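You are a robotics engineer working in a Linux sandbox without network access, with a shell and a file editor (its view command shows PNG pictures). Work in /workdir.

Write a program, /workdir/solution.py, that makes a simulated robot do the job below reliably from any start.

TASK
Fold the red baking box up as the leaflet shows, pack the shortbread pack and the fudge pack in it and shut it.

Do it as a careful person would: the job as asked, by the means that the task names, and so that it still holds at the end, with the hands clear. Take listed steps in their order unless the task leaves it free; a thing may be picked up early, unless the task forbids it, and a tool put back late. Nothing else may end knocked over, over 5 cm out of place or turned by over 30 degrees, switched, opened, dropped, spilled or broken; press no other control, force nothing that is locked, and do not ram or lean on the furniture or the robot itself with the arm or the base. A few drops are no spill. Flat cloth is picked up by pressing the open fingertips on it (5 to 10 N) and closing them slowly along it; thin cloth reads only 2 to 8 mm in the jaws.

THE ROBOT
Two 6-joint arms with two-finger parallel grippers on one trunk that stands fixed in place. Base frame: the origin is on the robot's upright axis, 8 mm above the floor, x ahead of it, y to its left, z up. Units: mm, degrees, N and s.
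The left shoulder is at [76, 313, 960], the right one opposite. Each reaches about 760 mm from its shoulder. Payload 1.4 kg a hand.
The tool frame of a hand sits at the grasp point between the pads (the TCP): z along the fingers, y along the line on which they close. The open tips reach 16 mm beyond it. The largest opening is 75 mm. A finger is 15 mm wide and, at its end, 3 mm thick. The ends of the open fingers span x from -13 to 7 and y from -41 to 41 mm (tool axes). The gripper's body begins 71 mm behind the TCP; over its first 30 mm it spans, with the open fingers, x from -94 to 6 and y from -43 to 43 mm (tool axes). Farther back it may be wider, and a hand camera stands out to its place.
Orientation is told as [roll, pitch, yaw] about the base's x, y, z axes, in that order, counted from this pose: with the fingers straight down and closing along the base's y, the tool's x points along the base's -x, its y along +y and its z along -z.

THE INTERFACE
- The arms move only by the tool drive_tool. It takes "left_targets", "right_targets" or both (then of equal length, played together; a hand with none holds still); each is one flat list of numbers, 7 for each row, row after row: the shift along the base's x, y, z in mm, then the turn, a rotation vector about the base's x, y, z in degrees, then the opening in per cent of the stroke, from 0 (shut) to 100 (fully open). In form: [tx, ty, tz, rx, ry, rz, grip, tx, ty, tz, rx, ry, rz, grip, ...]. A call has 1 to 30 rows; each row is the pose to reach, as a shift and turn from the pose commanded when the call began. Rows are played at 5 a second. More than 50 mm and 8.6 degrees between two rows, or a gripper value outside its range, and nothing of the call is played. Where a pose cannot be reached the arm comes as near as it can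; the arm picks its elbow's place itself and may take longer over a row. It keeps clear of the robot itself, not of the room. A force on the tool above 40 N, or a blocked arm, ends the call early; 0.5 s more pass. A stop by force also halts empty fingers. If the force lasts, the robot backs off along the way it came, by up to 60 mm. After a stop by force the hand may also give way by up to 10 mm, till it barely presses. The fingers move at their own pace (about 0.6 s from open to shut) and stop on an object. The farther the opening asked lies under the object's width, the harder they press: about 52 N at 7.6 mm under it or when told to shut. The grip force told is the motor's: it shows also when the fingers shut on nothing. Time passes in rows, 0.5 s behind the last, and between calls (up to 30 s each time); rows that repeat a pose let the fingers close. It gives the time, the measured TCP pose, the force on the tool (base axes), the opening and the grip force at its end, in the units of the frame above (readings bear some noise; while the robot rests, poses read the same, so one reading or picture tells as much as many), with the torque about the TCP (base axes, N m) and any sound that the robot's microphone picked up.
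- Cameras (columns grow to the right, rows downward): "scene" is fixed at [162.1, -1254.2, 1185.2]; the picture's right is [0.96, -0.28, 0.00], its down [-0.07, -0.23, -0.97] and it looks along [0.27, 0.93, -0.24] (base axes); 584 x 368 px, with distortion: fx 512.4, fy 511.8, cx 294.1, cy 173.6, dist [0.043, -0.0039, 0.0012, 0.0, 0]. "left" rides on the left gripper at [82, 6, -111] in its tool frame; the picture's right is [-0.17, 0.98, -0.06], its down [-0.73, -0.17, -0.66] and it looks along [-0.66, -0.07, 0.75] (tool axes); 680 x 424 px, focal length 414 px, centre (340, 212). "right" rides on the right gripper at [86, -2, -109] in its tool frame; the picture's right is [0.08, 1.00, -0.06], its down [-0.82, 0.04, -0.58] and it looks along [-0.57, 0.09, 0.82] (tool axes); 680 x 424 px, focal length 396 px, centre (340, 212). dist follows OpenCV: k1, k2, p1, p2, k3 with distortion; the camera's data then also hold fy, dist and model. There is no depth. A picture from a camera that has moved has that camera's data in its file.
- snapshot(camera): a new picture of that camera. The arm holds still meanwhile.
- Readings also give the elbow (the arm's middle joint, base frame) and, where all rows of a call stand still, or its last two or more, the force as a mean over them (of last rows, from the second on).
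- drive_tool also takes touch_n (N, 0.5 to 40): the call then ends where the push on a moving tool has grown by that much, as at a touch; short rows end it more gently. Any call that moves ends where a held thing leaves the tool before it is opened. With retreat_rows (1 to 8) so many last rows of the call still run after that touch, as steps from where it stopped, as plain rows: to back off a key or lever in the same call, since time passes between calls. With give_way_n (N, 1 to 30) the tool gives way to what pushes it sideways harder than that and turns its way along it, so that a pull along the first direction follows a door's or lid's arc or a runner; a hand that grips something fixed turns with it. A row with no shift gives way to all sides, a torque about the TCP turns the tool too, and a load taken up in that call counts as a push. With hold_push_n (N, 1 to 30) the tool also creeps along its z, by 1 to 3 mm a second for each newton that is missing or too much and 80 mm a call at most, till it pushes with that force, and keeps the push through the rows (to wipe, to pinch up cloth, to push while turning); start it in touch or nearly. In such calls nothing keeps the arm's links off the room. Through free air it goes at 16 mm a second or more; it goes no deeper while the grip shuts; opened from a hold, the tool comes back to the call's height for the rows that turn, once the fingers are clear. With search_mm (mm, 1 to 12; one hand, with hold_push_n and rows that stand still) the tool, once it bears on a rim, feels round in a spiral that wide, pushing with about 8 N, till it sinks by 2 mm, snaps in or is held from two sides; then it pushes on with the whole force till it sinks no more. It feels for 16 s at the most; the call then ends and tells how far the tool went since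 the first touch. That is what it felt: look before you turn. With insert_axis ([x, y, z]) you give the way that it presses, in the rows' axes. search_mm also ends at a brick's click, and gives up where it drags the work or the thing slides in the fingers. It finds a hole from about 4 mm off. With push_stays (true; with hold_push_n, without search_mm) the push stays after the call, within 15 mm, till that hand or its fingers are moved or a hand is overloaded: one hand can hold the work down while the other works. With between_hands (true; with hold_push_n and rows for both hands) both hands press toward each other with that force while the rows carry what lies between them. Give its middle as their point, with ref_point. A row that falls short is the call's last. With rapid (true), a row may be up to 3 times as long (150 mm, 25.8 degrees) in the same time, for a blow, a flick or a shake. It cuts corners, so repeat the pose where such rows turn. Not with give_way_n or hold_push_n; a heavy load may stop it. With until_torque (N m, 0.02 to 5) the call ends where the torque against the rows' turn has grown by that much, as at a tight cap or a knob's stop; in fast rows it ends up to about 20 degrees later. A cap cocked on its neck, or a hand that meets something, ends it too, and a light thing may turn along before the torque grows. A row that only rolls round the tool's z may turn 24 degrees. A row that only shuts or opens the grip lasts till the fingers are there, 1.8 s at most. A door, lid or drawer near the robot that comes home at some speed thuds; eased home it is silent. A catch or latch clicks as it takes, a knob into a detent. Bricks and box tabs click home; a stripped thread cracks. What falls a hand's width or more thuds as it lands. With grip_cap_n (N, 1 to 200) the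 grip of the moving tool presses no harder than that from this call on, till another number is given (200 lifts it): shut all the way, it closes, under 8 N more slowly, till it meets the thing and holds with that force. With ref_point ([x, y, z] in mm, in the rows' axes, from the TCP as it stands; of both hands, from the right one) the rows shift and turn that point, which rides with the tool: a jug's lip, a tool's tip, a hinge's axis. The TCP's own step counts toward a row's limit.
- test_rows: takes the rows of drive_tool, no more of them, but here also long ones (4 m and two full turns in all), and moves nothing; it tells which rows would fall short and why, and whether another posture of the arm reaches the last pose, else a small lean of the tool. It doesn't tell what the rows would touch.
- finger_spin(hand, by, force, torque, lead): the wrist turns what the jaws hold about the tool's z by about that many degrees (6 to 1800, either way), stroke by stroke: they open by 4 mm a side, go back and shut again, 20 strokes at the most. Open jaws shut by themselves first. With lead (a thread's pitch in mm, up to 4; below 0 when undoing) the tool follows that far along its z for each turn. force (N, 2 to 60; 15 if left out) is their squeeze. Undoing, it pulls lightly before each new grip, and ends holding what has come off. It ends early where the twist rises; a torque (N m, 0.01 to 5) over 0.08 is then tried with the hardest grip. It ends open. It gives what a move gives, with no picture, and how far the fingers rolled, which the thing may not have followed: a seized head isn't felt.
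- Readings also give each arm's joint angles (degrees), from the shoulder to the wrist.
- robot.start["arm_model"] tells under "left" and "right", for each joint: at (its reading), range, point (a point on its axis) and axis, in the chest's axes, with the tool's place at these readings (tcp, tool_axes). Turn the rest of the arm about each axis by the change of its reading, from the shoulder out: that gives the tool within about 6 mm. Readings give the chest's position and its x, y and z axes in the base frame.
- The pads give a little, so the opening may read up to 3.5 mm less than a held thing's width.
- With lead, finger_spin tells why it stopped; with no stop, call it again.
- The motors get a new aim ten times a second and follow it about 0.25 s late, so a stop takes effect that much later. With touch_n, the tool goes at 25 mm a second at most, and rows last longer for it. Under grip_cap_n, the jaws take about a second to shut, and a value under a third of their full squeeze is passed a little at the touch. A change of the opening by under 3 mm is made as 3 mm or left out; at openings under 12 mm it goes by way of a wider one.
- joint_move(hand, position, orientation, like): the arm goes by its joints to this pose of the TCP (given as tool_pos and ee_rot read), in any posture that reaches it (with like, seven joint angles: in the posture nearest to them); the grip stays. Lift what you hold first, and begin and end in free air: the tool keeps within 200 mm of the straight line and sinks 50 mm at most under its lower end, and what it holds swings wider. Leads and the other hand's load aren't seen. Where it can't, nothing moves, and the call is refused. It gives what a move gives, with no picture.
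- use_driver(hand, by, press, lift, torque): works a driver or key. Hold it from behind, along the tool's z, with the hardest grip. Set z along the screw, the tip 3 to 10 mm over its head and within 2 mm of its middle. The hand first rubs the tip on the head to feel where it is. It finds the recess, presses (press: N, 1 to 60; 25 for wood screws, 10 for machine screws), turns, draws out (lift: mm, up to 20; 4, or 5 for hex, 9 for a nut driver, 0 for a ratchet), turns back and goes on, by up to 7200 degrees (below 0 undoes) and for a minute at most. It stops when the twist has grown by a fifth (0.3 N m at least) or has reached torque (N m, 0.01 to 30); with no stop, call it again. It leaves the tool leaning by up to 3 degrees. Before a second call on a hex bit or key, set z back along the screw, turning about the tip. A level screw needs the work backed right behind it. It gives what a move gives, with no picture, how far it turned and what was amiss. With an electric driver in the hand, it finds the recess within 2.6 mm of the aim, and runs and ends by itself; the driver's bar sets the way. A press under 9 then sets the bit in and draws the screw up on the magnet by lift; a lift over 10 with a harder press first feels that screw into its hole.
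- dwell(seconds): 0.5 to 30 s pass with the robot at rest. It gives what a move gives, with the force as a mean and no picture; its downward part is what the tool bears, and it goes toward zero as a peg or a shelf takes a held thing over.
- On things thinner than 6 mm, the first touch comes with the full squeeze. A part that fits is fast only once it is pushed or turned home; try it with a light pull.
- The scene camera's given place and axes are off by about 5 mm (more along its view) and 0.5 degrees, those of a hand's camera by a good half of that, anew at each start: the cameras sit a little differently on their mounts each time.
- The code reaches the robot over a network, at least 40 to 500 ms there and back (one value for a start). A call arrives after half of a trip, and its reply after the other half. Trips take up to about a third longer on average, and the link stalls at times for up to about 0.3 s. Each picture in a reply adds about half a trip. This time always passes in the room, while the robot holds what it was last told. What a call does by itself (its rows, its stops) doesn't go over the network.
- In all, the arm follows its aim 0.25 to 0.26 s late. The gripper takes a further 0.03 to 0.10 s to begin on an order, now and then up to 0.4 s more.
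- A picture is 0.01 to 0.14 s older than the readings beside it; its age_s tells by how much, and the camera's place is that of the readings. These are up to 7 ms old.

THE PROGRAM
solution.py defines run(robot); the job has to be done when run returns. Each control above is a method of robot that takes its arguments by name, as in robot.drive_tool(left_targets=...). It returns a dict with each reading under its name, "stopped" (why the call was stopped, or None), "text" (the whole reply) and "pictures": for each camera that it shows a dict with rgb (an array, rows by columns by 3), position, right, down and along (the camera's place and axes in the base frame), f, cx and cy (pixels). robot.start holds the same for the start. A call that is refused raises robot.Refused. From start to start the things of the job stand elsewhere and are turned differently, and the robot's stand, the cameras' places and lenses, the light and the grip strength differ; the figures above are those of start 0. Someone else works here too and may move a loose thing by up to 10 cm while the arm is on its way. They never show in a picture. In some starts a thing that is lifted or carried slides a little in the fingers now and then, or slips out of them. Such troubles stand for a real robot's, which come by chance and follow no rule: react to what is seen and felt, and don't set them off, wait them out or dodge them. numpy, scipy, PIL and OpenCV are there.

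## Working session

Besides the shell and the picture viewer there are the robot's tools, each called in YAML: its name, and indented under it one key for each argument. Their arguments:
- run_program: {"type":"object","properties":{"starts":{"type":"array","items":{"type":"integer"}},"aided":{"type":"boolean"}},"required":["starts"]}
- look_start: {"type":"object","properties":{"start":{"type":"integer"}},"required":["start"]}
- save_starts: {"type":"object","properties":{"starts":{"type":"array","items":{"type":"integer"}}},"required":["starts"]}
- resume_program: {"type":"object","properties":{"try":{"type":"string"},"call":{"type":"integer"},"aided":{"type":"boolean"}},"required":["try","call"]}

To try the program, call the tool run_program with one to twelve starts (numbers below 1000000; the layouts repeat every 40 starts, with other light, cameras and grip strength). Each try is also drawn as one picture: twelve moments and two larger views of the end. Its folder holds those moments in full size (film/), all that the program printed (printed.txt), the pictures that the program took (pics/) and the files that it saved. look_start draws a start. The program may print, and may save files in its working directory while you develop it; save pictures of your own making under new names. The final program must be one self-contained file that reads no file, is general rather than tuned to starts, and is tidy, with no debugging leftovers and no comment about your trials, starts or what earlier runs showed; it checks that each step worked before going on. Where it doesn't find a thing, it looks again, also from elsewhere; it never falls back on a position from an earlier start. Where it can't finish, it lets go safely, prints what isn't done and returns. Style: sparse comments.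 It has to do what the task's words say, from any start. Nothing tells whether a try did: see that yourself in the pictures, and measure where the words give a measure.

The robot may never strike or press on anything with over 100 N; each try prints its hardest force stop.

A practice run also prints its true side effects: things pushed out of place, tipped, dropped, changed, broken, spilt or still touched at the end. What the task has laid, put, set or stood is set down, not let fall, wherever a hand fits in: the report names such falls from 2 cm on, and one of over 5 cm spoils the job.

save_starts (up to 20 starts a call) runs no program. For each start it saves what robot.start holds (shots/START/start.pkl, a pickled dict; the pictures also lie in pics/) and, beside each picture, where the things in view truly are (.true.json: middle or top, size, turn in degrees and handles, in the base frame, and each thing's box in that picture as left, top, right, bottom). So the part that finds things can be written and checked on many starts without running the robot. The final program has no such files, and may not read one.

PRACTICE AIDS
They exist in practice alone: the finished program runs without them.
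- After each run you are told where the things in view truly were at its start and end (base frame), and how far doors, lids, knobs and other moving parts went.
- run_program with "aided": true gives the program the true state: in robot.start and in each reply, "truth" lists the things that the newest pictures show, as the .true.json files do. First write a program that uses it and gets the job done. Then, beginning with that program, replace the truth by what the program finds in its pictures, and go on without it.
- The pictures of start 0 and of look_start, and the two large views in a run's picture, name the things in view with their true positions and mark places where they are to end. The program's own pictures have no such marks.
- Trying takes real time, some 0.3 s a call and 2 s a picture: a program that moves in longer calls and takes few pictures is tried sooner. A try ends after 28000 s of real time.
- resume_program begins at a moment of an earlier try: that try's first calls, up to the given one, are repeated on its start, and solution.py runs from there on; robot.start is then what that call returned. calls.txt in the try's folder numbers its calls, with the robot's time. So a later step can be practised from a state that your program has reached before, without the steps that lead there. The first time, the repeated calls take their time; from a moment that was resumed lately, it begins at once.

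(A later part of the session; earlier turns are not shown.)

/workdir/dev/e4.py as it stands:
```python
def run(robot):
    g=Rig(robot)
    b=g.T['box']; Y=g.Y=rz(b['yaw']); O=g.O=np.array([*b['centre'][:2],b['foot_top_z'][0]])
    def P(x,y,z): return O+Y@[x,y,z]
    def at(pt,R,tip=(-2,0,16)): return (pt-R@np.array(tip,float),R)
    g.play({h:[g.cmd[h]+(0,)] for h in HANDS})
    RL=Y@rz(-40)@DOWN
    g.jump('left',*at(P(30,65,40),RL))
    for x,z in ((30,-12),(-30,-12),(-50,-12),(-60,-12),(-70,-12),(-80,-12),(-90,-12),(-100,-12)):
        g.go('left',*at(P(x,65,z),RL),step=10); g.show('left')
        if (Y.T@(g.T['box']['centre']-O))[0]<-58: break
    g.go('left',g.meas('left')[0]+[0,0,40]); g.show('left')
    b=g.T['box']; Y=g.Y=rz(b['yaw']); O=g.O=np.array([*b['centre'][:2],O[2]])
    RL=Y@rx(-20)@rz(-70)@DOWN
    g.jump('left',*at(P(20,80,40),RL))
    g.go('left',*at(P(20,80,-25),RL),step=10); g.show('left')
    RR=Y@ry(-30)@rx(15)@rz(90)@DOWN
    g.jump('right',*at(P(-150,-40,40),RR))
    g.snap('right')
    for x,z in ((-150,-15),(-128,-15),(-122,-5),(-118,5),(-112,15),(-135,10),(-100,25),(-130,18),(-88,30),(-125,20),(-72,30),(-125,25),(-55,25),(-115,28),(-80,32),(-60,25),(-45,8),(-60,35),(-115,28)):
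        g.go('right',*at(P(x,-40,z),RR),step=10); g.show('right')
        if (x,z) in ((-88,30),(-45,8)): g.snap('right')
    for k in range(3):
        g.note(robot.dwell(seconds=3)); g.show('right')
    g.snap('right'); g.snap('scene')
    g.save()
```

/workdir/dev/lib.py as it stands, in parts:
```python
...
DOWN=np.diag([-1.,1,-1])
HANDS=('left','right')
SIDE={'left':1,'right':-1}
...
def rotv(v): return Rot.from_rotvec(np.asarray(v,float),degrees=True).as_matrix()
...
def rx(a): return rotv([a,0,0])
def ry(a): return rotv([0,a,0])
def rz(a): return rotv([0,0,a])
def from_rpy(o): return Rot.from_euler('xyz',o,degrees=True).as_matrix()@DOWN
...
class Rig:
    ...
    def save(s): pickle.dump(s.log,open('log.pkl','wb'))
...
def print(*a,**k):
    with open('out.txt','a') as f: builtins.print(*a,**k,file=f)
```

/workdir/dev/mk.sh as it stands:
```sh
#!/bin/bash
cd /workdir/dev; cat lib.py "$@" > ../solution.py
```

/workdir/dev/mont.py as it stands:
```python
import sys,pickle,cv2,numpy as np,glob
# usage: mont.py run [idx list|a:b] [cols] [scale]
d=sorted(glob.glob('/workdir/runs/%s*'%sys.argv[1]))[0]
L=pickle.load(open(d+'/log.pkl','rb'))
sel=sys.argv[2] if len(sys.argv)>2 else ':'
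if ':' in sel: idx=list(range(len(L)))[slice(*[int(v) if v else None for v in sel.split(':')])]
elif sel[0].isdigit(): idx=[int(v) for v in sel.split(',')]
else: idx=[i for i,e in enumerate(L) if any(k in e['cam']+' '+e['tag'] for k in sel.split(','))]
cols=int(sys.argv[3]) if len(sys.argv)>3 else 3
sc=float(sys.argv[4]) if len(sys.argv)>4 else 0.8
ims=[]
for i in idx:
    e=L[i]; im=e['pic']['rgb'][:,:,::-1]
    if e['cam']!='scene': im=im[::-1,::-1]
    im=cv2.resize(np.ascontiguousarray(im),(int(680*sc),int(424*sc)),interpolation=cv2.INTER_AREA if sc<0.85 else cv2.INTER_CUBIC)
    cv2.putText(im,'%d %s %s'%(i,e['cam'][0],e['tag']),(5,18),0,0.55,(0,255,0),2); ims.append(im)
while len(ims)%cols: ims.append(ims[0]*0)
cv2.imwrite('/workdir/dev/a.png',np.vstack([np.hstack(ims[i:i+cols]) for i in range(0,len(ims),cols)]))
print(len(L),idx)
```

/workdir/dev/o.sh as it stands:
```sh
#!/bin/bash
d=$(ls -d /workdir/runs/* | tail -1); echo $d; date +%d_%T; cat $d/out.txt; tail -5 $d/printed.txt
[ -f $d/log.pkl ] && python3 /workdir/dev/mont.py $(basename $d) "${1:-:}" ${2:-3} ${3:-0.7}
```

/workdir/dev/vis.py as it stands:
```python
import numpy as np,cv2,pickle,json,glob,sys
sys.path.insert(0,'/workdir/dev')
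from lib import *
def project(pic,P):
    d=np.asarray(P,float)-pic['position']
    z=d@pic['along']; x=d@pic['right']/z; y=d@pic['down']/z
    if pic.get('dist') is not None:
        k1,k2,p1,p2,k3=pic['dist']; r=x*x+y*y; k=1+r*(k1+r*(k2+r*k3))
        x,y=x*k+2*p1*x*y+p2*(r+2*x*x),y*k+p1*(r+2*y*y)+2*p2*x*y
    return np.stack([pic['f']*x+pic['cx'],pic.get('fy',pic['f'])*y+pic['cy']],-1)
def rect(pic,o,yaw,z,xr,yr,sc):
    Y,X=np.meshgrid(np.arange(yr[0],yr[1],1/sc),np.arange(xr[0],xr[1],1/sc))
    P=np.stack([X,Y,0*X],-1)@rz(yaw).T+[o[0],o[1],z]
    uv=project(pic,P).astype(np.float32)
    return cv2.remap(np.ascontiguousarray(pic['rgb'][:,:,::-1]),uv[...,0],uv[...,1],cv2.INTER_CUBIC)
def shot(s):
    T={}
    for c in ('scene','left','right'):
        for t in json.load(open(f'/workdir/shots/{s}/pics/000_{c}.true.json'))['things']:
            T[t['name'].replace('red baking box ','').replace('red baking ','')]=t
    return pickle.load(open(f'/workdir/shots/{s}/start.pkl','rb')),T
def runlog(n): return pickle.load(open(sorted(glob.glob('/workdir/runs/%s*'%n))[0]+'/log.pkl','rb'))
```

run_program:
  starts: [10]
  aided: true

```text
start 10: the program ran to its end; ended at 57 s after 38 calls; force stops 0; side effects: baking box is still touched; picture: runs/012_start10/film.png
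truly, at the start (base frame, mm): red baking box middle [476.0, 0.0, 747.0], turned 13.0 degrees; shortbread pack middle [475.0, 563.0, 756.0], turned 38.0 degrees; red baking box inside top [475.0, 1.0, 749.0], turned 13.0 degrees; fudge pack middle [654.0, -296.0, 756.0], turned 36.0 degrees; red baking box left lid wing middle [326.0, 201.0, 747.0], turned to 0.0 degrees (shut 90.0, open 0.0); red baking box lid middle [425.0, 220.0, 747.0], turned to 0.0 degrees (shut 90.0, open 0.0); red baking box lid flap middle [401.0, 324.0, 747.0], turned to 0.0 degrees (shut 90.0, open 0.0); red baking box left back ear middle [342.0, 87.0, 747.0], turned to 0.0 degrees (shut 90.0, open 0.0); red baking box back wall middle [450.0, 113.0, 747.0], turned to -0.0 degrees (shut 90.0, open 0.0); red baking box right lid wing middle [522.0, 246.0, 747.0], turned to 0.0 degrees (shut 90.0, open 0.0); red baking box right back ear middle [557.0, 137.0, 747.0], turned to 0.0 degrees (shut 90.0, open 0.0); red baking box left side middle [368.0, -25.0, 747.0], turned to 0.0 degrees (shut 90.0, open 0.0); red baking box right side middle [583.0, 25.0, 747.0], turned to 0.0 degrees (shut 90.0, open 0.0); red baking box left front ear middle [394.0, -139.0, 747.0], turned to -0.0 degrees (shut 90.0, open 0.0); leaflet middle [730.0, 217.0, 879.0], turned -90.0 degrees; red baking box inner wall middle [514.0, -166.0, 747.0], turned to 0.0 degrees (shut 90.0, open 0.0)
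truly, at the end (base frame, mm): red baking box middle [420.0, -21.0, 747.0], turned 12.0 degrees; shortbread pack middle [475.0, 563.0, 756.0], turned 38.0 degrees; red baking box inside top [419.0, -20.0, 749.0], turned 12.0 degrees; fudge pack middle [654.0, -296.0, 756.0], turned 36.0 degrees; red baking box back wall middle [395.0, 92.0, 747.0], turned to 0.0 degrees (shut 90.0, open 0.0); red baking box left side middle [311.0, -45.0, 748.0], turned to 0.1 degrees (shut 90.0, open 0.0); red baking box left front ear middle [337.0, -160.0, 748.0], turned to -0.0 degrees (shut 90.0, open 0.0); red baking box right back ear middle [503.0, 115.0, 748.0], turned to 0.0 degrees (shut 90.0, open 0.0); red baking box right side middle [528.0, 2.0, 748.0], turned to 0.0 degrees (shut 90.0, open 0.0); red baking box left back ear middle [287.0, 68.0, 748.0], turned to 0.0 degrees (shut 90.0, open 0.0); red baking box lid middle [371.0, 200.0, 748.0], turned to -0.0 degrees (shut 90.0, open 0.0); red baking box front wall middle [444.0, -135.0, 748.0], turned to 0.0 degrees (shut 90.0, open 0.0); red baking box right lid wing middle [469.0, 224.0, 748.0], turned to 0.0 degrees (shut 90.0, open 0.0); red baking box wall top middle [450.0, -161.0, 748.0], turned to -0.0 degrees (shut 90.0, open 0.0); red baking box left lid wing middle [272.0, 181.0, 748.0], turned to 0.0 degrees (shut 90.0, open 0.0); red baking box inner wall middle [456.0, -188.0, 748.0], turned to -0.0 degrees (shut 90.0, open 0.0)
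truly, parts that move: red baking box left lid wing turns from 90 (shut) to 0 (open) degrees: 0 at the start, 0 to 0 on the way, 0 at the end; red baking box lid turns from 90 (shut) to 0 (open) degrees: 0 at the start, 0 to 0 on the way, -0 at the end; red baking box lid flap turns from 90 (shut) to 0 (open) degrees: 0 at the start, 0 to 0 on the way, 0 at the end; red baking box left back ear turns from 90 (shut) to 0 (open) degrees: 0 at the start, 0 to 0 on the way, 0 at the end; red baking box back wall turns from 90 (shut) to 0 (open) degrees: -0 at the start, -0 to -0 on the way, 0 at the end; red baking box right lid wing turns from 90 (shut) to 0 (open) degrees: 0 at the start, 0 to 0 on the way, 0 at the end; red baking box right back ear turns from 90 (shut) to 0 (open) degrees: 0 at the start, 0 to 0 on the way, 0 at the end; red baking box left side turns from 90 (shut) to 0 (open) degrees: 0 at the start, 0 to 0.3 on the way, 0.1 at the end
```

```bash
/workdir/dev/o.sh : 3
```

```text
/workdir/runs/012_start10
04_12:43:10
 l 5s cmd (30 65 -12) at (32.2 65.5 3.3) F (-2 2 7) w0 B(0 0 1|13 0) 
 l 7s cmd (-30 65 -12) at (-1.5 59.5 4.7) F (6 -3 5) w0 B(-28 -4 1|13 0) 
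 l 8s cmd (-50 65 -12) at (-22.3 57.9 4.8) F (5 -4 3) w0 B(-45 -5 1|12 0) 
 l 9s cmd (-60 65 -12) at (-31.5 57.8 4.7) F (6 -3 4) w0 B(-54 -5 1|12 0) 
 l 10s cmd (-70 65 -12) at (-40.9 56.9 4.5) F (7 -3 6) w0 B(-61 -5 1|12 0) 
 l 11s cmd (-42 58 44) at (-42.7 58.6 47.7) F (-7 7 0) w0 B(-62 -5 2|12 0) 
 l 14s cmd (20 80 -25) at (21.5 77.0 4.4) F (-2 1 13) w0 B(0 0 1|12 0) 
 r 18s cmd (-150 -40 -15) at (-149.4 -38.5 -13.4) F (-0 0 2) w0 B(0 0 1|12 0) 
 r 19s cmd (-128 -40 -15) at (-134.7 -41.0 -15.2) F (-6 -1 3) w0 B(0 0 1|12 0) 
 r 20s cmd (-122 -40 -5) at (-134.4 -42.6 -14.1) F (-2 2 -4) w0 B(0 0 1|12 0) 
 r 21s cmd (-118 -40 5) at (-134.2 -45.2 -6.8) F (-1 0 -4) w0 B(0 0 1|12 0) 
 r 22s cmd (-112 -40 15) at (-132.9 -46.5 -0.4) F (-2 0 -3) w0 B(1 -1 1|12 0) 
 r 24s cmd (-135 -40 10) at (-135.3 -40.5 7.4) F (3 1 -3) w0 B(1 -1 1|12 0) 
 r 25s cmd (-100 -40 25) at (-103.2 -42.0 20.8) F (-1 0 -2) w0 B(1 -1 1|12 0) 
 r 26s cmd (-130 -40 18) at (-130.6 -39.9 14.3) F (2 1 -1) w0 B(1 -1 1|12 0) 
 r 28s cmd (-88 -40 30) at (-88.1 -40.8 32.3) F (-2 -1 1) w0 B(1 -1 1|12 0) 
 r 30s cmd (-125 -40 20) at (-125.6 -41.6 16.5) F (3 1 -4) w0 B(1 -1 1|12 0) 
 r 32s cmd (-72 -40 30) at (-72.3 -40.4 32.9) F (-3 0 2) w0 B(2 -1 1|12 0) 
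 r 34s cmd (-125 -40 25) at (-126.5 -40.5 21.7) F (3 2 -1) w0 B(2 -1 1|12 0) 
 r 36s cmd (-55 -40 25) at (-55.9 -40.8 27.2) F (-3 0 2) w0 B(2 -2 1|12 0) 
 r 38s cmd (-115 -40 28) at (-115.0 -41.3 25.0) F (4 1 -1) w0 B(2 -2 1|12 0) 
 r 39s cmd (-80 -40 32) at (-80.9 -40.3 33.8) F (-3 -1 1) w0 B(2 -2 1|12 0) 
 r 40s cmd (-60 -40 25) at (-62.9 -40.8 25.8) F (-2 -1 1) w0 B(2 -2 1|12 0) 
 r 42s cmd (-45 -40 8) at (-48.9 -41.7 8.2) F (-2 -1 1) w0 B(2 -2 1|12 0) 
 r 43s cmd (-60 -40 35) at (-57.3 -39.4 32.4) F (3 2 -3) w0 B(2 -2 1|12 0) 
 r 45s cmd (-115 -40 28) at (-114.9 -39.8 26.0) F (3 2 -3) w0 B(2 -2 1|12 0) 
 r 49s cmd (-115 -40 28) at (-115.5 -40.2 25.4) F (2 1 -2) w0 B(2 -2 1|12 0) 
 r 52s cmd (-115 -40 28) at (-115.5 -40.2 25.4) F (2 1 -2) w0 B(2 -2 1|12 0) 
 r 56s cmd (-115 -40 28) at (-115.6 -40.2 25.4) F (3 1 -1) w0 B(3 -3 1|12 0) 
5 [0, 1, 2, 3, 4]
```

View /workdir/dev/a.png

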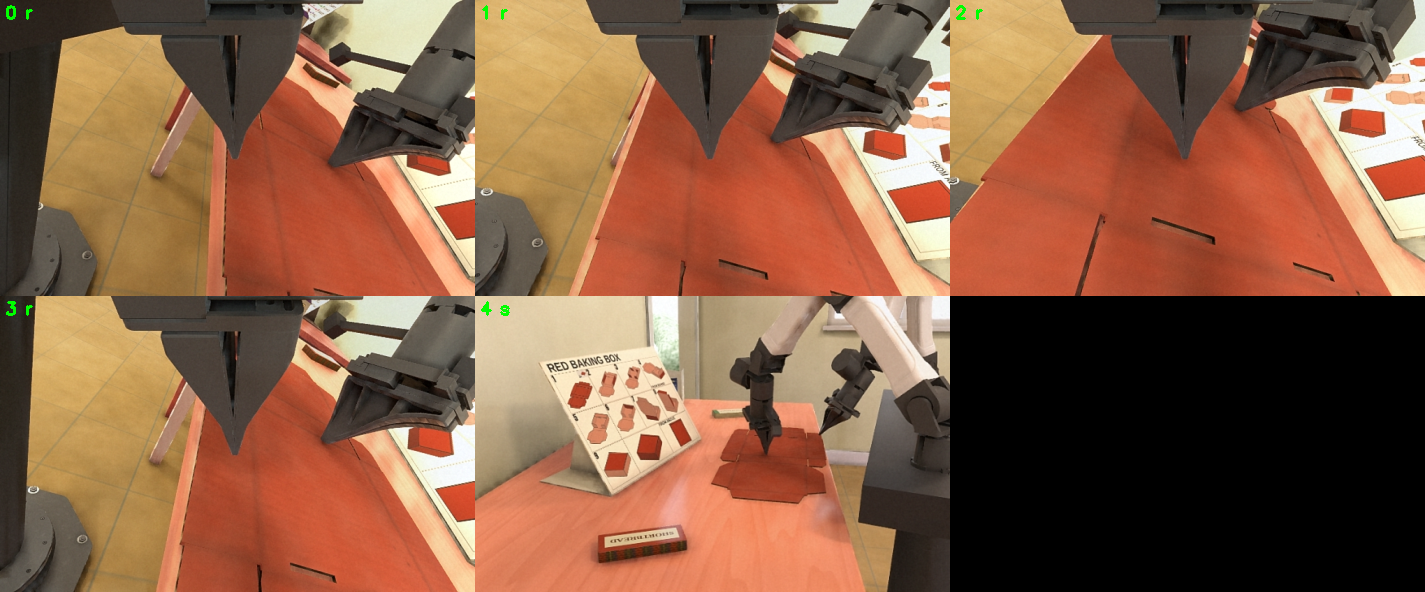

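```bash
cd /workdir && python3 - <<'E'
s=open('dev/e4.py').read()
s=s.replace("((30,-12),(-30,-12),(-50,-12),(-60,-12),(-70,-12),(-80,-12),(-90,-12),(-100,-12))","((30,-12),(-115,-12))").replace("(-150,-15),(-128,-15),(-122,-5),(-118,5),(-112,15),(-135,10)","(-150,-22),(-128,-22),(-120,-14),(-116,-5),(-110,5),(-105,14),(-135,2)")
open('dev/e4.py','w').write(s)
E
dev/mk.sh e4.py
```

```text
(no output)
```

run_program:
  starts: [10]
  aided: true

```text
start 10: the program ran to its end; ended at 62 s after 37 calls; force stops 0; side effects: baking box is still touched; picture: runs/013_start10/film.png
truly, at the start (base frame, mm): red baking box middle [476.0, 0.0, 747.0], turned 13.0 degrees; shortbread pack middle [475.0, 563.0, 756.0], turned 38.0 degrees; red baking box inside top [475.0, 1.0, 749.0], turned 13.0 degrees; fudge pack middle [654.0, -296.0, 756.0], turned 36.0 degrees; red baking box left lid wing middle [326.0, 201.0, 747.0], turned to 0.0 degrees (shut 90.0, open 0.0); red baking box lid middle [425.0, 220.0, 747.0], turned to 0.0 degrees (shut 90.0, open 0.0); red baking box lid flap middle [401.0, 324.0, 747.0], turned to 0.0 degrees (shut 90.0, open 0.0); red baking box left back ear middle [342.0, 87.0, 747.0], turned to 0.0 degrees (shut 90.0, open 0.0); red baking box back wall middle [450.0, 113.0, 747.0], turned to -0.0 degrees (shut 90.0, open 0.0); red baking box right lid wing middle [522.0, 246.0, 747.0], turned to 0.0 degrees (shut 90.0, open 0.0); red baking box right back ear middle [557.0, 137.0, 747.0], turned to 0.0 degrees (shut 90.0, open 0.0); red baking box left side middle [368.0, -25.0, 747.0], turned to 0.0 degrees (shut 90.0, open 0.0); red baking box right side middle [583.0, 25.0, 747.0], turned to 0.0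 degrees (shut 90.0, open 0.0); red baking box left front ear middle [394.0, -139.0, 747.0], turned to -0.0 degrees (shut 90.0, open 0.0); leaflet middle [730.0, 217.0, 879.0], turned -90.0 degrees; red baking box inner wall middle [514.0, -166.0, 747.0], turned to 0.0 degrees (shut 90.0, open 0.0)
truly, at the end (base frame, mm): red baking box middle [395.0, -36.0, 747.0], turned 15.0 degrees; shortbread pack middle [475.0, 563.0, 756.0], turned 38.0 degrees; red baking box inside top [394.0, -34.0, 749.0], turned 15.0 degrees; fudge pack middle [654.0, -296.0, 756.0], turned 36.0 degrees; red baking box back wall middle [365.0, 76.0, 748.0], turned to 0.1 degrees (shut 90.0, open 0.0); red baking box left side middle [288.0, -64.0, 748.0], turned to 0.9 degrees (shut 90.0, open 0.0); red baking box right back ear middle [471.0, 104.0, 748.0], turned to 0.8 degrees (shut 90.0, open 0.0); red baking box left back ear middle [258.0, 47.0, 748.0], turned to 0.8 degrees (shut 90.0, open 0.0); red baking box right side middle [502.0, -7.0, 748.0], turned to 0.0 degrees (shut 90.0, open 0.0); red baking box left front ear middle [319.0, -178.0, 748.0], turned to -0.0 degrees (shut 90.0, open 0.0); red baking box lid middle [336.0, 183.0, 748.0], turned to -0.1 degrees (shut 90.0, open 0.0); red baking box right lid wing middle [432.0, 212.0, 748.0], turned to 0.0 degrees (shut 90.0, open 0.0); red baking box front wall middle [425.0, -147.0, 748.0], turned to 0.2 degrees (shut 90.0, open 0.0); red baking box left lid wing middle [238.0, 160.0, 748.0], turned to 0.0 degrees (shut 90.0, open 0.0); red baking box wall top middle [432.0, -174.0, 748.0], turned to -0.1 degrees (shut 90.0, open 0.0); red baking box inner wall middle [439.0, -200.0, 748.0], turned to -0.0 degrees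 (shut 90.0, open 0.0)
truly, parts that move: red baking box left lid wing turns from 90 (shut) to 0 (open) degrees: 0 at the start, 0 to 0 on the way, 0 at the end; red baking box lid turns from 90 (shut) to 0 (open) degrees: 0 at the start, -0.1 to 0 on the way, -0.1 at the end; red baking box lid flap turns from 90 (shut) to 0 (open) degrees: 0 at the start, 0 to 0 on the way, 0 at the end; red baking box left back ear turns from 90 (shut) to 0 (open) degrees: 0 at the start, 0 to 5.9 on the way, 0.8 at the end; red baking box back wall turns from 90 (shut) to 0 (open) degrees: -0 at the start, -0 to 6.6 on the way, 0.1 at the end; red baking box right lid wing turns from 90 (shut) to 0 (open) degrees: 0 at the start, 0 to 0 on the way, 0 at the end; red baking box right back ear turns from 90 (shut) to 0 (open) degrees: 0 at the start, 0 to 6.2 on the way, 0.8 at the end; red baking box left side turns from 90 (shut) to 0 (open) degrees: 0 at the start, 0 to 4.4 on the way, 0.9 at the end
```

```bash
/workdir/dev/o.sh : 3
```

```text
/workdir/runs/013_start10
04_12:44:58
 l 5s cmd (30 65 -12) at (32.2 65.5 3.3) F (-2 2 7) w0 B(0 0 1|13 0) 
 l 8s cmd (-115 65 -12) at (-83.5 53.2 5.1) F (5 -2 6) w0 B(-100 -9 1|12 0) 
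 l 10s cmd (-85 54 45) at (-85.9 53.3 47.9) F (-4 5 0) w0 B(-100 -8 2|12 0) 
 l 13s cmd (20 80 -25) at (21.8 76.8 4.7) F (-2 3 15) w0 B(1 -0 1|12 0) 
refused it found no way there; nothing moved [ 62.2   0.6 160.7 -12.6 101.9 -47.1] 14.271272061036996
  ! 21.6 {'right hand short': "row 5 (row 5: the arm would meet the robot's body; short by 4.0 mm and 1.0 degrees)"}
 r 22s cmd (-154 -93 13) at (-153.6 -92.6 13.0) F (-1 -2 1) w0 B(1 -1 1|12 0) 
  ! 22.5 {'right hand short': "row 1 (row 1: the arm would meet the robot's body; short by 7.0 mm and 2.0 degrees)"}
 r 22s cmd (-153 -91 13) at (-153.1 -91.0 12.6) F (0 -1 2) w0 B(1 -1 1|12 0) 
  ! 23.4 {'right hand short': "row 1 (row 1: the arm would meet the robot's body; short by 6.0 mm and 2.0 degrees)"}
 r 23s cmd (-152 -90 10) at (-151.6 -89.8 10.2) F (1 -2 2) w0 B(1 -1 1|12 0) 
 r 25s cmd (-116 -40 -5) at (-129.9 -55.7 -13.3) F (-3 -3 6) w0 B(2 -1 2|12 0) 
 r 26s cmd (-110 -40 5) at (-129.0 -56.6 -9.9) F (-3 -1 -5) w0 B(2 -1 3|12 1) LS=2
 r 28s cmd (-105 -40 14) at (-128.7 -56.3 -3.7) F (-4 -0 -4) w0 B(2 -1 6|12 3) LS=3 lbe=3 rbe=3 BW=3
  ! 28.8 {'right hand short': "row 3 (row 3: the arm would meet the robot's body; short by 6.0 mm and 0.0 degrees)"}
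 r 29s cmd (-129 -55 -1) at (-129.1 -55.2 -1.2) F (2 -2 0) w0 B(3 -3 7|12 3) LS=3 lbe=3 rbe=3 BW=3
 r 30s cmd (-100 -40 25) at (-128.3 -54.7 5.1) F (-4 -2 -3) w0 B(3 -2 9|12 5) LS=4 lbe=4 rbe=4 BW=5
  ! 31.9 {'right hand short': "row 4 (row 4: the arm would meet the robot's body; short by 7.0 mm and 0.0 degrees)"}
 r 32s cmd (-128 -54 12) at (-128.0 -53.8 11.8) F (5 -3 -2) w0 B(3 -3 12|13 7) LS=4 lbe=6 rbe=6 BW=7
 r 34s cmd (-88 -40 30) at (-79.1 -13.3 41.7) F (1 3 -1) w0 B(13 -7 1|15 0) 
 r 35s cmd (-125 -40 20) at (-111.8 -12.7 33.7) F (2 1 -1) w0 B(13 -7 1|15 0) 
 r 37s cmd (-72 -40 30) at (-60.9 -13.4 47.7) F (-2 -2 1) w0 B(13 -7 1|15 0) 
 r 39s cmd (-125 -40 25) at (-112.6 -12.4 39.6) F (4 2 -2) w0 B(13 -8 1|15 0) 
 r 41s cmd (-55 -40 25) at (-44.3 -12.4 42.7) F (-4 -2 2) w0 B(13 -8 1|15 0) 
 r 43s cmd (-115 -40 28) at (-102.6 -12.1 42.2) F (3 2 -1) w0 B(13 -8 1|15 0) 
 r 45s cmd (-80 -40 32) at (-68.0 -12.4 50.2) F (-3 -1 0) w0 B(13 -8 1|15 0) 
 r 46s cmd (-60 -40 25) at (-51.5 -14.7 41.6) F (-2 -1 2) w0 B(13 -8 1|15 0) 
 r 47s cmd (-45 -40 8) at (-36.4 -14.1 24.2) F (-3 -1 3) w0 B(13 -8 1|15 0) 
 r 49s cmd (-60 -40 35) at (-45.4 -9.4 50.8) F (2 1 -1) w0 B(13 -8 1|15 0) 
 r 51s cmd (-115 -40 28) at (-102.9 -11.5 41.7) F (3 0 -1) w0 B(13 -8 1|15 0) 
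 r 54s cmd (-115 -40 28) at (-102.9 -11.2 41.7) F (3 2 -1) w0 B(14 -8 1|15 0) 
 r 58s cmd (-115 -40 28) at (-102.9 -11.2 41.7) F (2 1 -1) w0 B(14 -8 1|15 0) 
 r 62s cmd (-115 -40 28) at (-102.9 -11.2 41.7) F (3 -0 -1) w0 B(13 -9 1|15 0) 
5 [0, 1, 2, 3, 4]
```

View /workdir/dev/a.png

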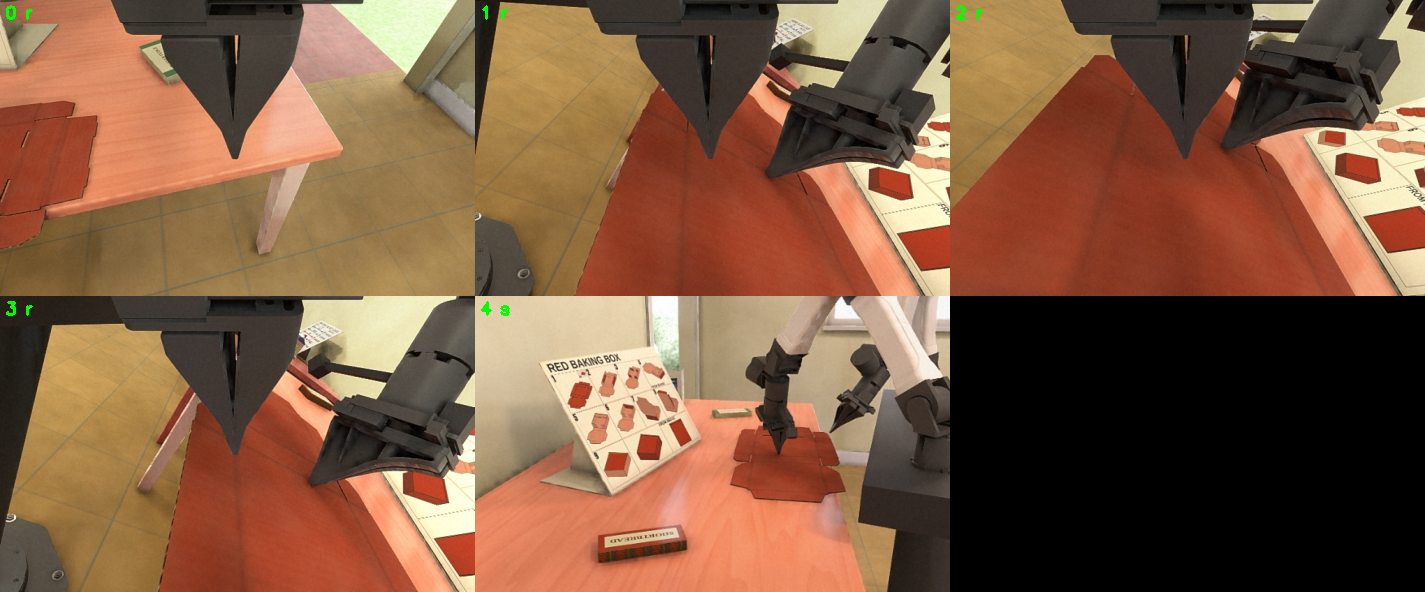

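```bash
cd /workdir/dev && cat > fit0.py <<'E'
from vis import *
from scipy.optimize import least_squares
from scipy import ndimage as ni
HALF=[(0,-190.5),(30,-190.5),(32,-193.5),(65,-193.5),(67,-190.5),(83.5,-190.5),(83.5,-139.6),(89,-139.6),(89.5,-146.7),(123,-146.7),(133.5,-127),(133.5,-88),(134.8,-88),(134.8,88),(133.5,88),(133.5,124),(123,142.2),(89.5,142.2),(89,139.7),(82,139.7),(82,144),(92,149),(103,160),(112,175),(119.3,190),(119.3,290),(82,312.5),(80,312.5),(66,352),(0,352)]
def outline(half=None):
    h=np.array(half or HALF,float); return np.vstack([h,(h*[-1,1])[::-1][1:-1]])
def samples(poly,step=4):
    P=[];N=[]
    for a,b in zip(poly,np.roll(poly,-1,0)):
        L=np.linalg.norm(b-a)
        if L<8: continue
        t=(b-a)/L
        for s in np.linspace(2.5,L-2.5,max(1,int(L/step))): P.append(a+t*s);N.append([t[1],-t[0]])
    return np.c_[P,np.zeros(len(P))],np.c_[N,np.zeros(len(P))]
def redness(rgb):
    a=cv2.GaussianBlur(rgb.astype(np.float32),(0,0),0.7)+8
    return np.log(a[...,0]/a[...,1])
def moved(pic,x,piv):
    R=rotv(x[:3]); q=dict(pic)
    for k in('right','down','along'): q[k]=R@pic[k]
    q['position']=R@(pic['position']-piv)+piv+x[3:6]; return q
def fit(pic,O,yaw,piv):
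    r=redness(pic['rgb']); Y=rz(yaw)
    P,N=samples(outline()); P=P@Y.T+O; N=N@Y.T
    P[:,2]+=np.where(((pic['position']-P)*N).sum(1)>0,0,3)
    top=np.percentile(r,90); m=(r>top*0.75).astype(np.uint8)
    rgb=pic['rgb'].astype(float); dark=cv2.dilate(((r<0.3)&(rgb.max(2)<140)).astype(np.uint8),np.ones((7,7),np.uint8))
    m=cv2.morphologyEx(m,cv2.MORPH_CLOSE,np.ones((7,7),np.uint8))
    ms=cv2.GaussianBlur(m.astype(np.float32),(0,0),1.5)
    G=cv2.GaussianBlur(rgb[...,1].astype(np.float32),(0,0),0.7)
    x=np.zeros(6)
    for W in (60,60,40,25,15,8,5,3,3):
        c=moved(pic,x,piv); uv=project(c,P); T=project(c,P+np.cross(N,[0,0,1]))-uv
        n=np.c_[T[:,1],-T[:,0]]; n/=np.linalg.norm(n,axis=1)[:,None]; n*=np.sign(((project(c,P+N)-uv)*n).sum(1))[:,None]
        ok=(uv>3).all(1)&(uv<[676,420]).all(1)&((P-c['position'])@c['along']>50)
        s=np.arange(-W,W+.1,.5); Q=uv[:,None]+n[:,None]*s[:,None]
        v=ni.map_coordinates(ms if W>5 else -G/100,[Q[...,1],Q[...,0]],order=1,mode='nearest')
        gr=-np.gradient(ni.gaussian_filter1d(v,1,axis=1),axis=1); gr*=ni.map_coordinates(dark,[Q[...,1],Q[...,0]],order=0,cval=1)==0
        k=(gr*np.exp(-.5*(s/W)**2)).argmax(1); i=np.arange(len(P)); ok&=gr[i,k]>0.03
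        tg=Q[i,k]
        def res(x): return np.r_[((project(moved(pic,x,piv),P[ok])-tg[ok])*n[ok]).sum(1)/max(.5,W/8),x[:3]/6,x[3:]/(4 if W>20 else 20)]
        o=least_squares(res,x,loss='cauchy'); x=o.x
    e=o.fun[:-6]*.5
    return x,ok.sum(),np.median(abs(e)) if ok.sum() else 9,np.sqrt(np.diag(np.linalg.pinv(o.jac.T@o.jac)))
def truepose(T):
    c=np.array(T['box']['centre']); L={'lid flap':(0,332.2),'lid':(0,226.3),'inner wall':(0,-170),'left lid wing':(-100.7,229.5),'right lid wing':(100.7,229.5),'box':(0,0),'wall top':(0,-143.1),'front wall':(0,-115.7),'back wall':(0,115.7),'left side':(-110.7,0),'right side':(110.7,0)}
    a=np.array([complex(*L[k]) for k in L if k in T]); b=np.array([complex(*T[k]['centre'][:2]) for k in L if k in T])
    r=((b-b.mean())*np.conj(a-a.mean())).sum(); r/=abs(r); o=b.mean()-r*a.mean()
    return np.array([o.real,o.imag,(sum(T['box']['foot_top_z'])+c[2])/3-1.5]),np.degrees(np.angle(r))
if __name__=='__main__':
  ims=[];out=[]
  for n in ('010_start21','010_start9'):
    for e in runlog(n):
        O,yaw=truepose(e['truth']); h=e['cam']; piv=np.array(e['read'][h+'_tool_pos'])
        x,k,err,sd=fit(e['pic'],O,yaw,piv); R=from_rpy(e['read'][h+'_ee_rot'])
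        out.append((n,h,x,sd,k,err,e['read']))
        if n[-1]=='9': print(h[0],k,'%.2f'%err,x,'sd %.1f'%sd[3:].max(),'tool',R.T@x[:3],np.delete(e['read'][h+'_joint angles'],2).round())
        if err<0.5 and k>60:
            im=rect(moved(e['pic'],x,piv),O,yaw,O[2]+2.5,(-145,145),(-205,365),3).astype(np.float32)
            bad=(im.max(2)<140)&(im[...,2]<1.3*im[...,1]+1)
            v=np.log((im[...,2]+8)/(im[...,1]+8)); v[bad]=np.nan; ims.append(v.astype(np.float16))
  pickle.dump(out,open('cal.pkl','wb'))
  m=np.nan_to_num(np.vstack([np.nanmedian(np.array([i[a:a+100] for i in ims],np.float32),0) for a in range(0,870,100)])); i=cv2.cvtColor(np.clip(m*200,0,255).astype(np.uint8),cv2.COLOR_GRAY2BGR); np.save('mosaic.npy',m)
  for p in outline(): cv2.circle(i,(int((p[1]+205)*3),int((p[0]+145)*3)),2,(0,0,255),-1)
  cv2.imwrite('a.png',i); print(len(ims))
E
python3 fit0.py 2>&1 | grep -v Warn
```

```text
(no output)
```

View /workdir/dev/a.png

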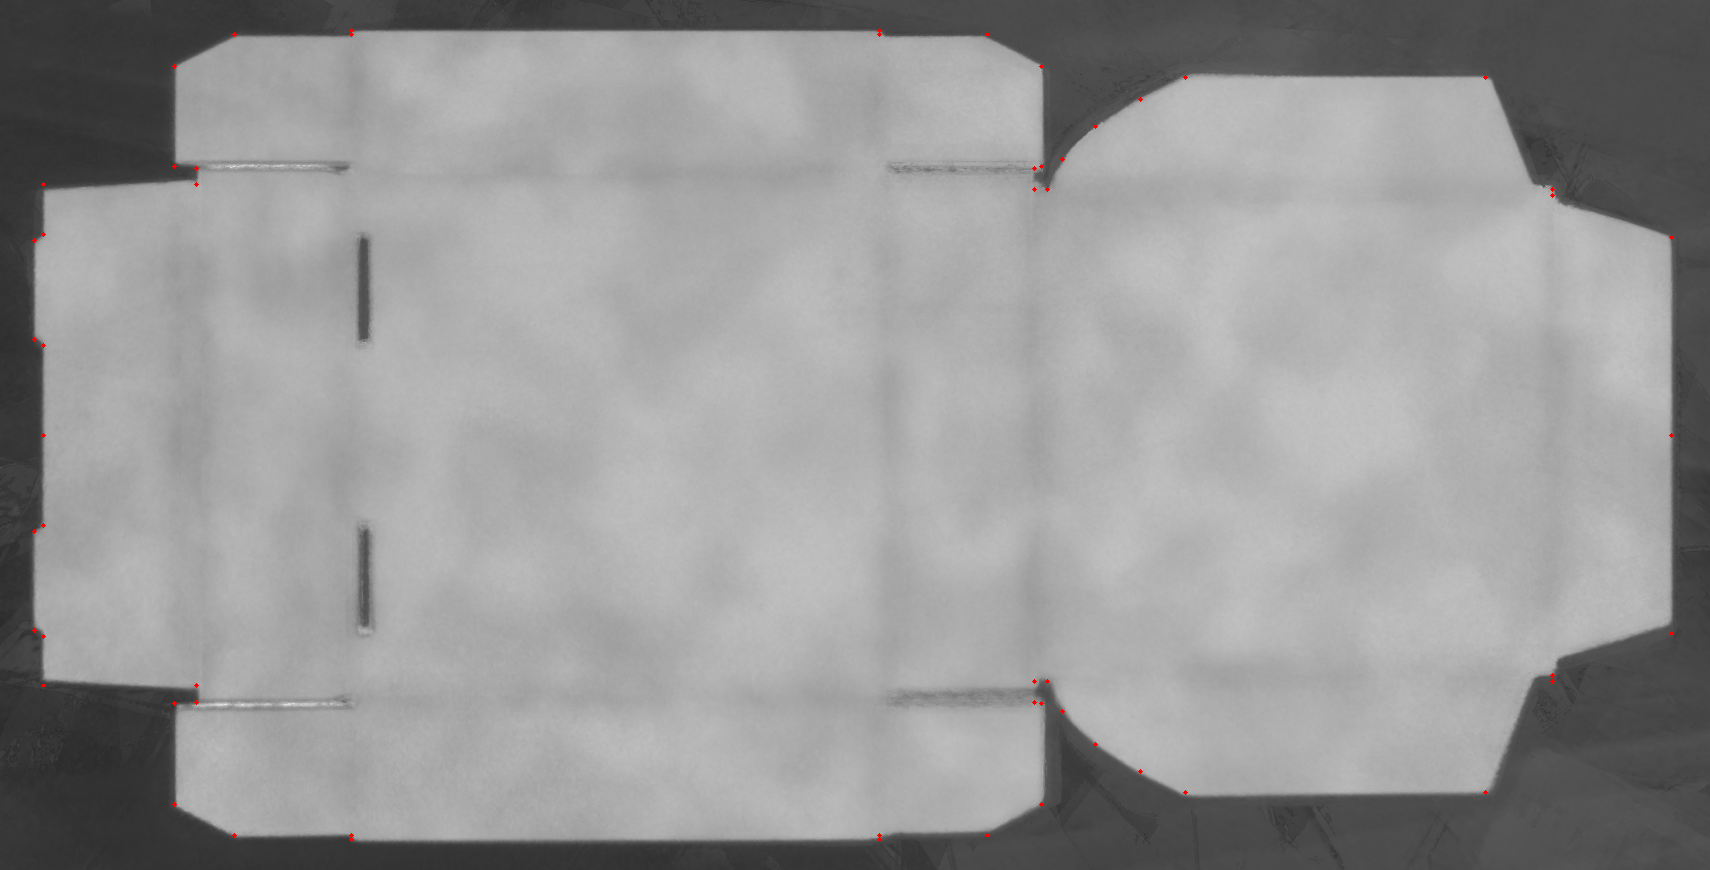

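```bash
cd /workdir/dev && rm -f out.txt && sed -i 's/^from lib import \*/from lib import *\nfrom builtins import print/' vis.py && python3 - <<'E'
s=open('fit0.py').read()
import re
s=re.sub(r"HALF=.*","HALF=[(0,-190.5),(30,-190.5),(32,-193.5),(65,-193.5),(67,-190.5),(81.8,-190.5),(84.8,-139.6),(88.5,-139.6),(89.5,-146.5),(123,-146.5),(133,-127),(133.2,-88),(134.8,-88),(134.8,88),(133.2,88),(132.8,124.3),(123,142.6),(89.5,142.6),(86,139.7),(82,139.7),(82,145),(92,150),(103,161),(112,175.5),(120,190.5),(119.5,292.5),(82,306.5),(81,312.5),(76,314.5),(64.5,352),(0,352)]",s,1)
s=s.replace("if n[-1]=='9': print","if k>40 and err<.4: print").replace("if err<0.5 and k>60:","if 0:")
s=s[:s.index("  m=np.nan_to_num")]
open('fit0.py','w').write(s)
E
python3 fit0.py
```

```text
l 69 0.08 [  0.4   6.9  -1.6  12.1   3.7 -13.1] sd 1.5 tool [ 5.7 -1.5  3.8] [ 35.  37.  96.  66. 102. -74.]
l 109 0.05 [  2.6   1.8  -0.9   3.9  11.3 -12.7] sd 0.8 tool [1.9 0.8 2.5] [ 60.  40.  85.  47. 125. -58.]
l 182 0.36 [  0.2   2.4  -0.6   2.8   9.9 -12.2] sd 1.3 tool [ 1.8 -0.2  1.7] [ 41.   7. 110.  74. 119. -51.]
l 181 0.13 [  0.9   2.1  -0.5   2.6   9.8 -10.2] sd 0.7 tool [1.8 0.7 1.4] [ 45.   8. 111.  68. 113. -45.]
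l 187 0.02 [  0.8   0.8  -0.9  -1.8   3.2 -10.5] sd 0.4 tool [0.  1.1 0.9] [ 42.  20.  98.  66.  93. -10.]
l 195 0.06 [-0.2  1.1 -1.  -1.6  7.6 -9.2] sd 0.3 tool [0.7 0.7 1.1] [ 33.  19. 102.  69.  93.  -9.]
l 144 0.02 [ 0.9  1.6 -0.9  2.5  8.6 -6.6] sd 0.7 tool [0.4 1.9 0.6] [41. 37. 72. 73. 81. -3.]
l 100 0.03 [-3.3  0.6 -0.4  5.2 -0.9 -4.4] sd 0.4 tool [1.7 2.8 0.9] [-18.  37. 105.  65.  66.  17.]
l 177 0.06 [-1.5  2.6 -1.   7.7  3.5 -3.3] sd 0.7 tool [-2.5  2.  -0.2] [12. 23. 99. 67. 54. 87.]
r 161 0.02 [-6.3  1.2  2.2  5.6  6.5 -6. ] sd 0.9 tool [-3.7  1.6 -5.5] [  48.   17.  100.   44.  120. -106.]
r 79 0.16 [-4.1  0.9  3.2 -1.4  1.8 -2.5] sd 1.8 tool [-1.8  2.  -4.5] [  39.   29.   93.   53.  118. -104.]
r 177 0.06 [-6.1 -0.9  3.4  2.8  7.7 -5.6] sd 0.5 tool [-1.8  3.4 -5.9] [ 60.  27.  93.  44. 113. -73.]
r 146 0.08 [-5.3 -0.7  3.9  3.5  6.  -4. ] sd 0.7 tool [-1.2  3.6 -5.4] [ 57.  31.  91.  48. 105. -62.]
r 128 0.04 [ -4.3  -4.    3.3   0.2   0.3 -16.4] sd 2.2 tool [ 4.7  2.5 -4.1] [ 56.  28. 109.  35. 121. -38.]
r 114 0.02 [-3.5  0.2  4.2  8.3  3.5 -3.2] sd 0.4 tool [ 2.6  1.9 -4.5] [ 50.  58.  60.  75. 111. -12.]
r 57 0.01 [-2.6  0.1  4.3  7.3  0.3 -3.7] sd 0.8 tool [ 3.1  0.6 -3.8] [ 36.  58.  61.  78. 108.  -2.]
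r 135 0.22 [ -1.3  -1.    4.5   8.5  10.2 -14.5] sd 0.8 tool [ 2.8  1.6 -3.5] [28. 57. 56. 78. 54. 12.]
r 129 0.07 [ -2.6  -2.    3.8   3.   -0.2 -16.4] sd 1.0 tool [ 2.3 -1.4 -4.3] [ 18.   6. 122.  45.  68.  42.]
r 140 0.38 [-2.7 -1.4  4.4  8.1 -4.3 -9.2] sd 0.4 tool [ 2.7 -1.9 -4.2] [47. 31. 79. 75. 94. 48.]
r 95 0.03 [ -3.   -1.5   3.4   3.6  -2.2 -13.2] sd 0.5 tool [ 2.1 -1.6 -4. ] [ 21.  24. 116.  25.  70.  62.]
r 75 0.02 [ -3.3  -4.7   2.4  -6.4  -8.8 -13.9] sd 3.9 tool [ 1.5 -4.2 -4.4] [38. 38. 98. 25. 62. 76.]
r 98 0.02 [ -3.8  -2.5   2.1   4.6  -3.2 -18.7] sd 0.8 tool [ 0.8 -2.4 -4.3] [ 28.  -1. 136.   9.  72.  92.]
r 167 0.05 [ -3.2  -3.7   3.3   2.5  -5.7 -20.3] sd 0.3 tool [ 0.9 -4.7 -3.5] [46. 36. 79. 60. 66. 94.]
l 134 0.39 [ 2.2 -0.   1.7  1.4 25.6 -2.3] sd 2.4 tool [ 2.3  1.7 -0.1] [ 59.  17. 105.  73. 133. -67.]
l 209 0.14 [ 4.   2.7  2.4  6.5 27.7  0.4] sd 0.4 tool [-0.2  4.9 -2.2] [52. 41. 64. 79. 92. -0.]
l 133 0.06 [ 3.7  3.5  1.9  4.5 20.   2.4] sd 0.6 tool [-2.2  4.6 -2.1] [36. 45. 74. 72. 89. 19.]
l 103 0.02 [-0.9  6.   1.8  5.8  5.2  3.6] sd 0.4 tool [-1.4  4.4 -4.3] [ 1. 45. 90. 64. 58. 37.]
l 155 0.02 [ 3.6  5.1  1.8  1.3 19.  -2.8] sd 0.5 tool [-5.2  2.2 -3.1] [37. 50. 58. 74. 78. 69.]
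l 114 0.38 [-1.3  4.5  1.2 -9.2  7.9  1.7] sd 0.6 tool [-2.9  2.7 -2.7] [ 6. 50. 70. 64. 66. 76.]
l 152 0.02 [ 2.7  8.5  1.5 18.7 13.2 -4. ] sd 1.2 tool [-6.3 -0.3 -6.5] [ 26.  34.  82.  62.  54. 104.]
r 124 0.05 [-0.3 -0.8  1.3 -3.2 14.   4.6] sd 0.5 tool [ 0.4  0.9 -1.2] [  62.   52.   66.   61.  108. -100.]
r 200 0.07 [-0.2 -3.9  0.3 -5.5  9.2  7.6] sd 0.4 tool [3.9 0.1 0.4] [ 21. -13. 138.  38. 108. -70.]
r 182 0.06 [ 0.6 -3.7  0.3 -6.7  9.7  4.9] sd 0.5 tool [ 3.6 -0.4  0.8] [ 41.   8. 136.  20. 118. -55.]
r 139 0.04 [ 1.  -3.2  0.5 -0.8 10.1  0.6] sd 0.5 tool [ 2.3 -2.3  0.9] [ 38.  39.  95.  55. 113. -25.]
r 145 0.02 [-1.6 -4.3 -0.1 -5.3  0.2  2.9] sd 0.8 tool [-2.5 -2.7 -2.8] [ -3. -10. 140.  25.  57.  63.]
r 165 0.03 [-1.1 -5.3  0.2 -5.1  7.  -8. ] sd 0.5 tool [-2.7 -4.4 -1.6] [33. 29. 93. 62. 65. 79.]
r 159 0.02 [-0.1 -3.7 -0.3 -3.3 -3.6 -0.6] sd 0.9 tool [-3.1 -0.8 -1.8] [13. 51. 54. 77. 55. 92.]
r 137 0.02 [ 0.4 -3.4  0.3 -1.4  3.4  2.1] sd 0.3 tool [-3.4 -0.5 -0.2] [ 29.  57.  50.  77.  90. 104.]<stdin>:3: DeprecationWarning: 'count' is passed as positional argument
```

```bash
cd /workdir/dev && cat > cal.py <<'E'
from vis import *
def chain(h,q):
    s=SIDE[h]; R=rz(-s*q[0]); p=np.array([60,300*s,960.]); A=[np.array([0,0,1.])];P=[p]
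    p=p+R@[20,0,0];A.append(R[:,1]);P.append(p);R=R@ry(q[1])
    p=p+R@[0,0,264];A.append(R[:,1]);P.append(p);R=R@ry(q[2]-90)
    p=p+R@[245,0,60];A.append(R[:,1]);P.append(p);R=R@ry(q[3]-90)
    p=p+R@[0,0,-74];A.append(R[:,0]);P.append(p);R=R@rx(s*(q[4]-90))
    A.append(R[:,2]);P.append(p);R=R@rz(s*q[5])@DOWN
    return np.array(A),np.array(P),p+R@[44,0,166.3],R
def grav(A,P,p,R):
    ms=[(1,1.3,(P[1]+P[2])/2),(2,0.9,(P[2]+P[3])/2),(3,0.45,P[4]+A[4]*50),(4,0.35,P[4]+R[:,2]*10),(5,0.75,P[4]+R[:,2]*75)]
    return np.array([sum(np.cross(c-P[j],[0,0,-9.81*m])@A[j] for k,m,c in ms if k>=j)/1000 for j in range(6)])
if __name__=='__main__':
  D=pickle.load(open('cal.pkl','rb'))
  for mode in ('off','off+mount','off+mount+sag','off+mount+sag+lash'):
    print(mode)
    for n in ('010_start21','010_start9'):
      for h in HANDS:
        J=[];y=[]
        for n_,h_,x,sd,k,err,rd in D:
            if n_!=n or h_!=h or err>.17 or k<50 or sd[3:].max()>1.3: continue
            A,P,p,R=chain(h,np.delete(rd[h+'_joint angles'],2)); t=grav(A,P,p,R)
            Jj=np.vstack([A.T,np.radians(np.cross(A,p-P)).T])
            c=R@[84,0,-110]
            Jm=np.hstack([np.vstack([R,np.radians(np.cross(R.T,-c)).T])*.3,np.vstack([0*R,R])*2])
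            cols=[Jj*2]+[Jm]*('mount' in mode)+[Jj*t*[0,.2,.2,1,1,0]]*('sag' in mode)+[Jj*np.tanh(t/.1)*[0,0,0,.7,.7,0]]*('lash' in mode)
            J.append(np.hstack(cols));y.append(x)
        w=np.tile([5,5,5,1,1,1],len(J)); J=np.vstack(J);y=np.hstack(y)
        th=np.linalg.solve((J*w[:,None]).T@(J*w[:,None])+np.eye(J.shape[1]),(J*w[:,None]).T@(y*w))
        r=(y-J@th).reshape(-1,6)
        print(' ',n[9:],h,len(r),'rms',np.sqrt((r**2).mean(0)),'off',th[:6]*2,th[6:9]*.3 if len(th)>18 else '',th[9:12]*2 if len(th)>18 else '',th[13:17]*[.2,.2,1,1] if len(th)>12 else '',th[21:23]*.7)
E
python3 cal.py
```

```text
off
  21 left 7 rms [0.7 1.  0.3 4.4 3.5 2.5] off [ 1.1  1.6 -0.1  0.3 -0.9 -2. ]    []
  21 right 9 rms [0.9 1.  0.5 2.  3.6 3.9] off [ 0.8  2.7 -1.8  0.7 -3.   3.8]    []
  9 left 5 rms [0.6 1.6 0.5 3.8 5.9 1.3] off [ 2.3  4.4 -6.4  8.3 -0.1 -0.1]    []
  9 right 8 rms [1.  1.2 0.6 4.1 6.2 4.2] off [ 1.2 -2.   2.6 -3.6 -1.5 -0.4]    []
off+mount
  21 left 7 rms [0.6 0.6 0.2 2.7 2.2 2. ] off [ 1.9  1.7 -0.8  1.  -1.6 -2.4]    []
  21 right 9 rms [0.5 0.6 0.5 2.3 2.4 2.6] off [ 1.2  2.  -1.9  1.7 -3.5  3.5]    []
  9 left 5 rms [0.6 1.  0.3 2.9 3.8 2. ] off [ 3.3  4.4 -6.9  8.5 -1.4 -0.8]    []
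  9 right 8 rms [0.9 1.1 0.5 3.6 4.3 3.7] off [ 1.4 -1.5  3.2 -4.6 -1.7 -0.5]    []
off+mount+sag
  21 left 7 rms [0.6 0.5 0.3 2.3 2.4 1.7] off [ 1.8  2.3 -0.8  0.9 -1.6 -2.3]   [-0.   0.   0.7 -1.8] []
  21 right 9 rms [0.5 0.5 0.5 2.  2.1 1.9] off [ 1.2  2.9 -4.5  1.3 -3.5  3.5]   [-0.1  0.5  0.3  0.1] []
  9 left 5 rms [0.5 0.6 0.3 2.8 3.  1.2] off [ 3.3  9.7 -5.6  8.2 -0.6 -0.9]   [-0.5 -0.2  2.5 -3.6] []
  9 right 8 rms [0.9 0.8 0.5 3.2 4.5 3. ] off [ 1.5 -4.4  4.1 -4.2 -1.7 -0.5]   [ 0.2 -0.2  0.6  0.2] []
off+mount+sag+lash
  21 left 7 rms [0.6 0.5 0.3 2.3 2.4 1.6] off [ 1.8  2.4 -0.6  0.8 -1.6 -2.3] [-1.3 -0.3  0.3] [ 1.1 -4.9  2.2] [-0.1 -0.   0.4 -0.1] [ 0.2 -0.6]
  21 right 9 rms [0.4 0.5 0.5 2.  2.1 1.9] off [ 1.1  3.2 -4.1  1.4 -3.5  3.5] [-1.3 -0.4  0. ] [-3.  -2.3  3. ] [-0.1  0.4  0.   2.2] [ 0.1 -0.7]
  9 left 5 rms [0.5 0.6 0.4 2.5 2.6 1.2] off [ 3.3  9.4 -5.2  8.3 -0.3 -0.9] [-1.  -1.2  0.2] [ 6.5 -4.2  3.3] [-0.4 -0.3  0.9 -1.1] [ 0.4 -1.4]
  9 right 8 rms [0.8 0.8 0.5 3.2 4.7 3. ] off [ 1.4 -4.5  4.1 -4.3 -1.9 -0.5] [-0.9  0.1  0.1] [-2.9 -1.9 -3.7] [ 0.2 -0.2  0.3 -2.1] [0.4 0.9]
```

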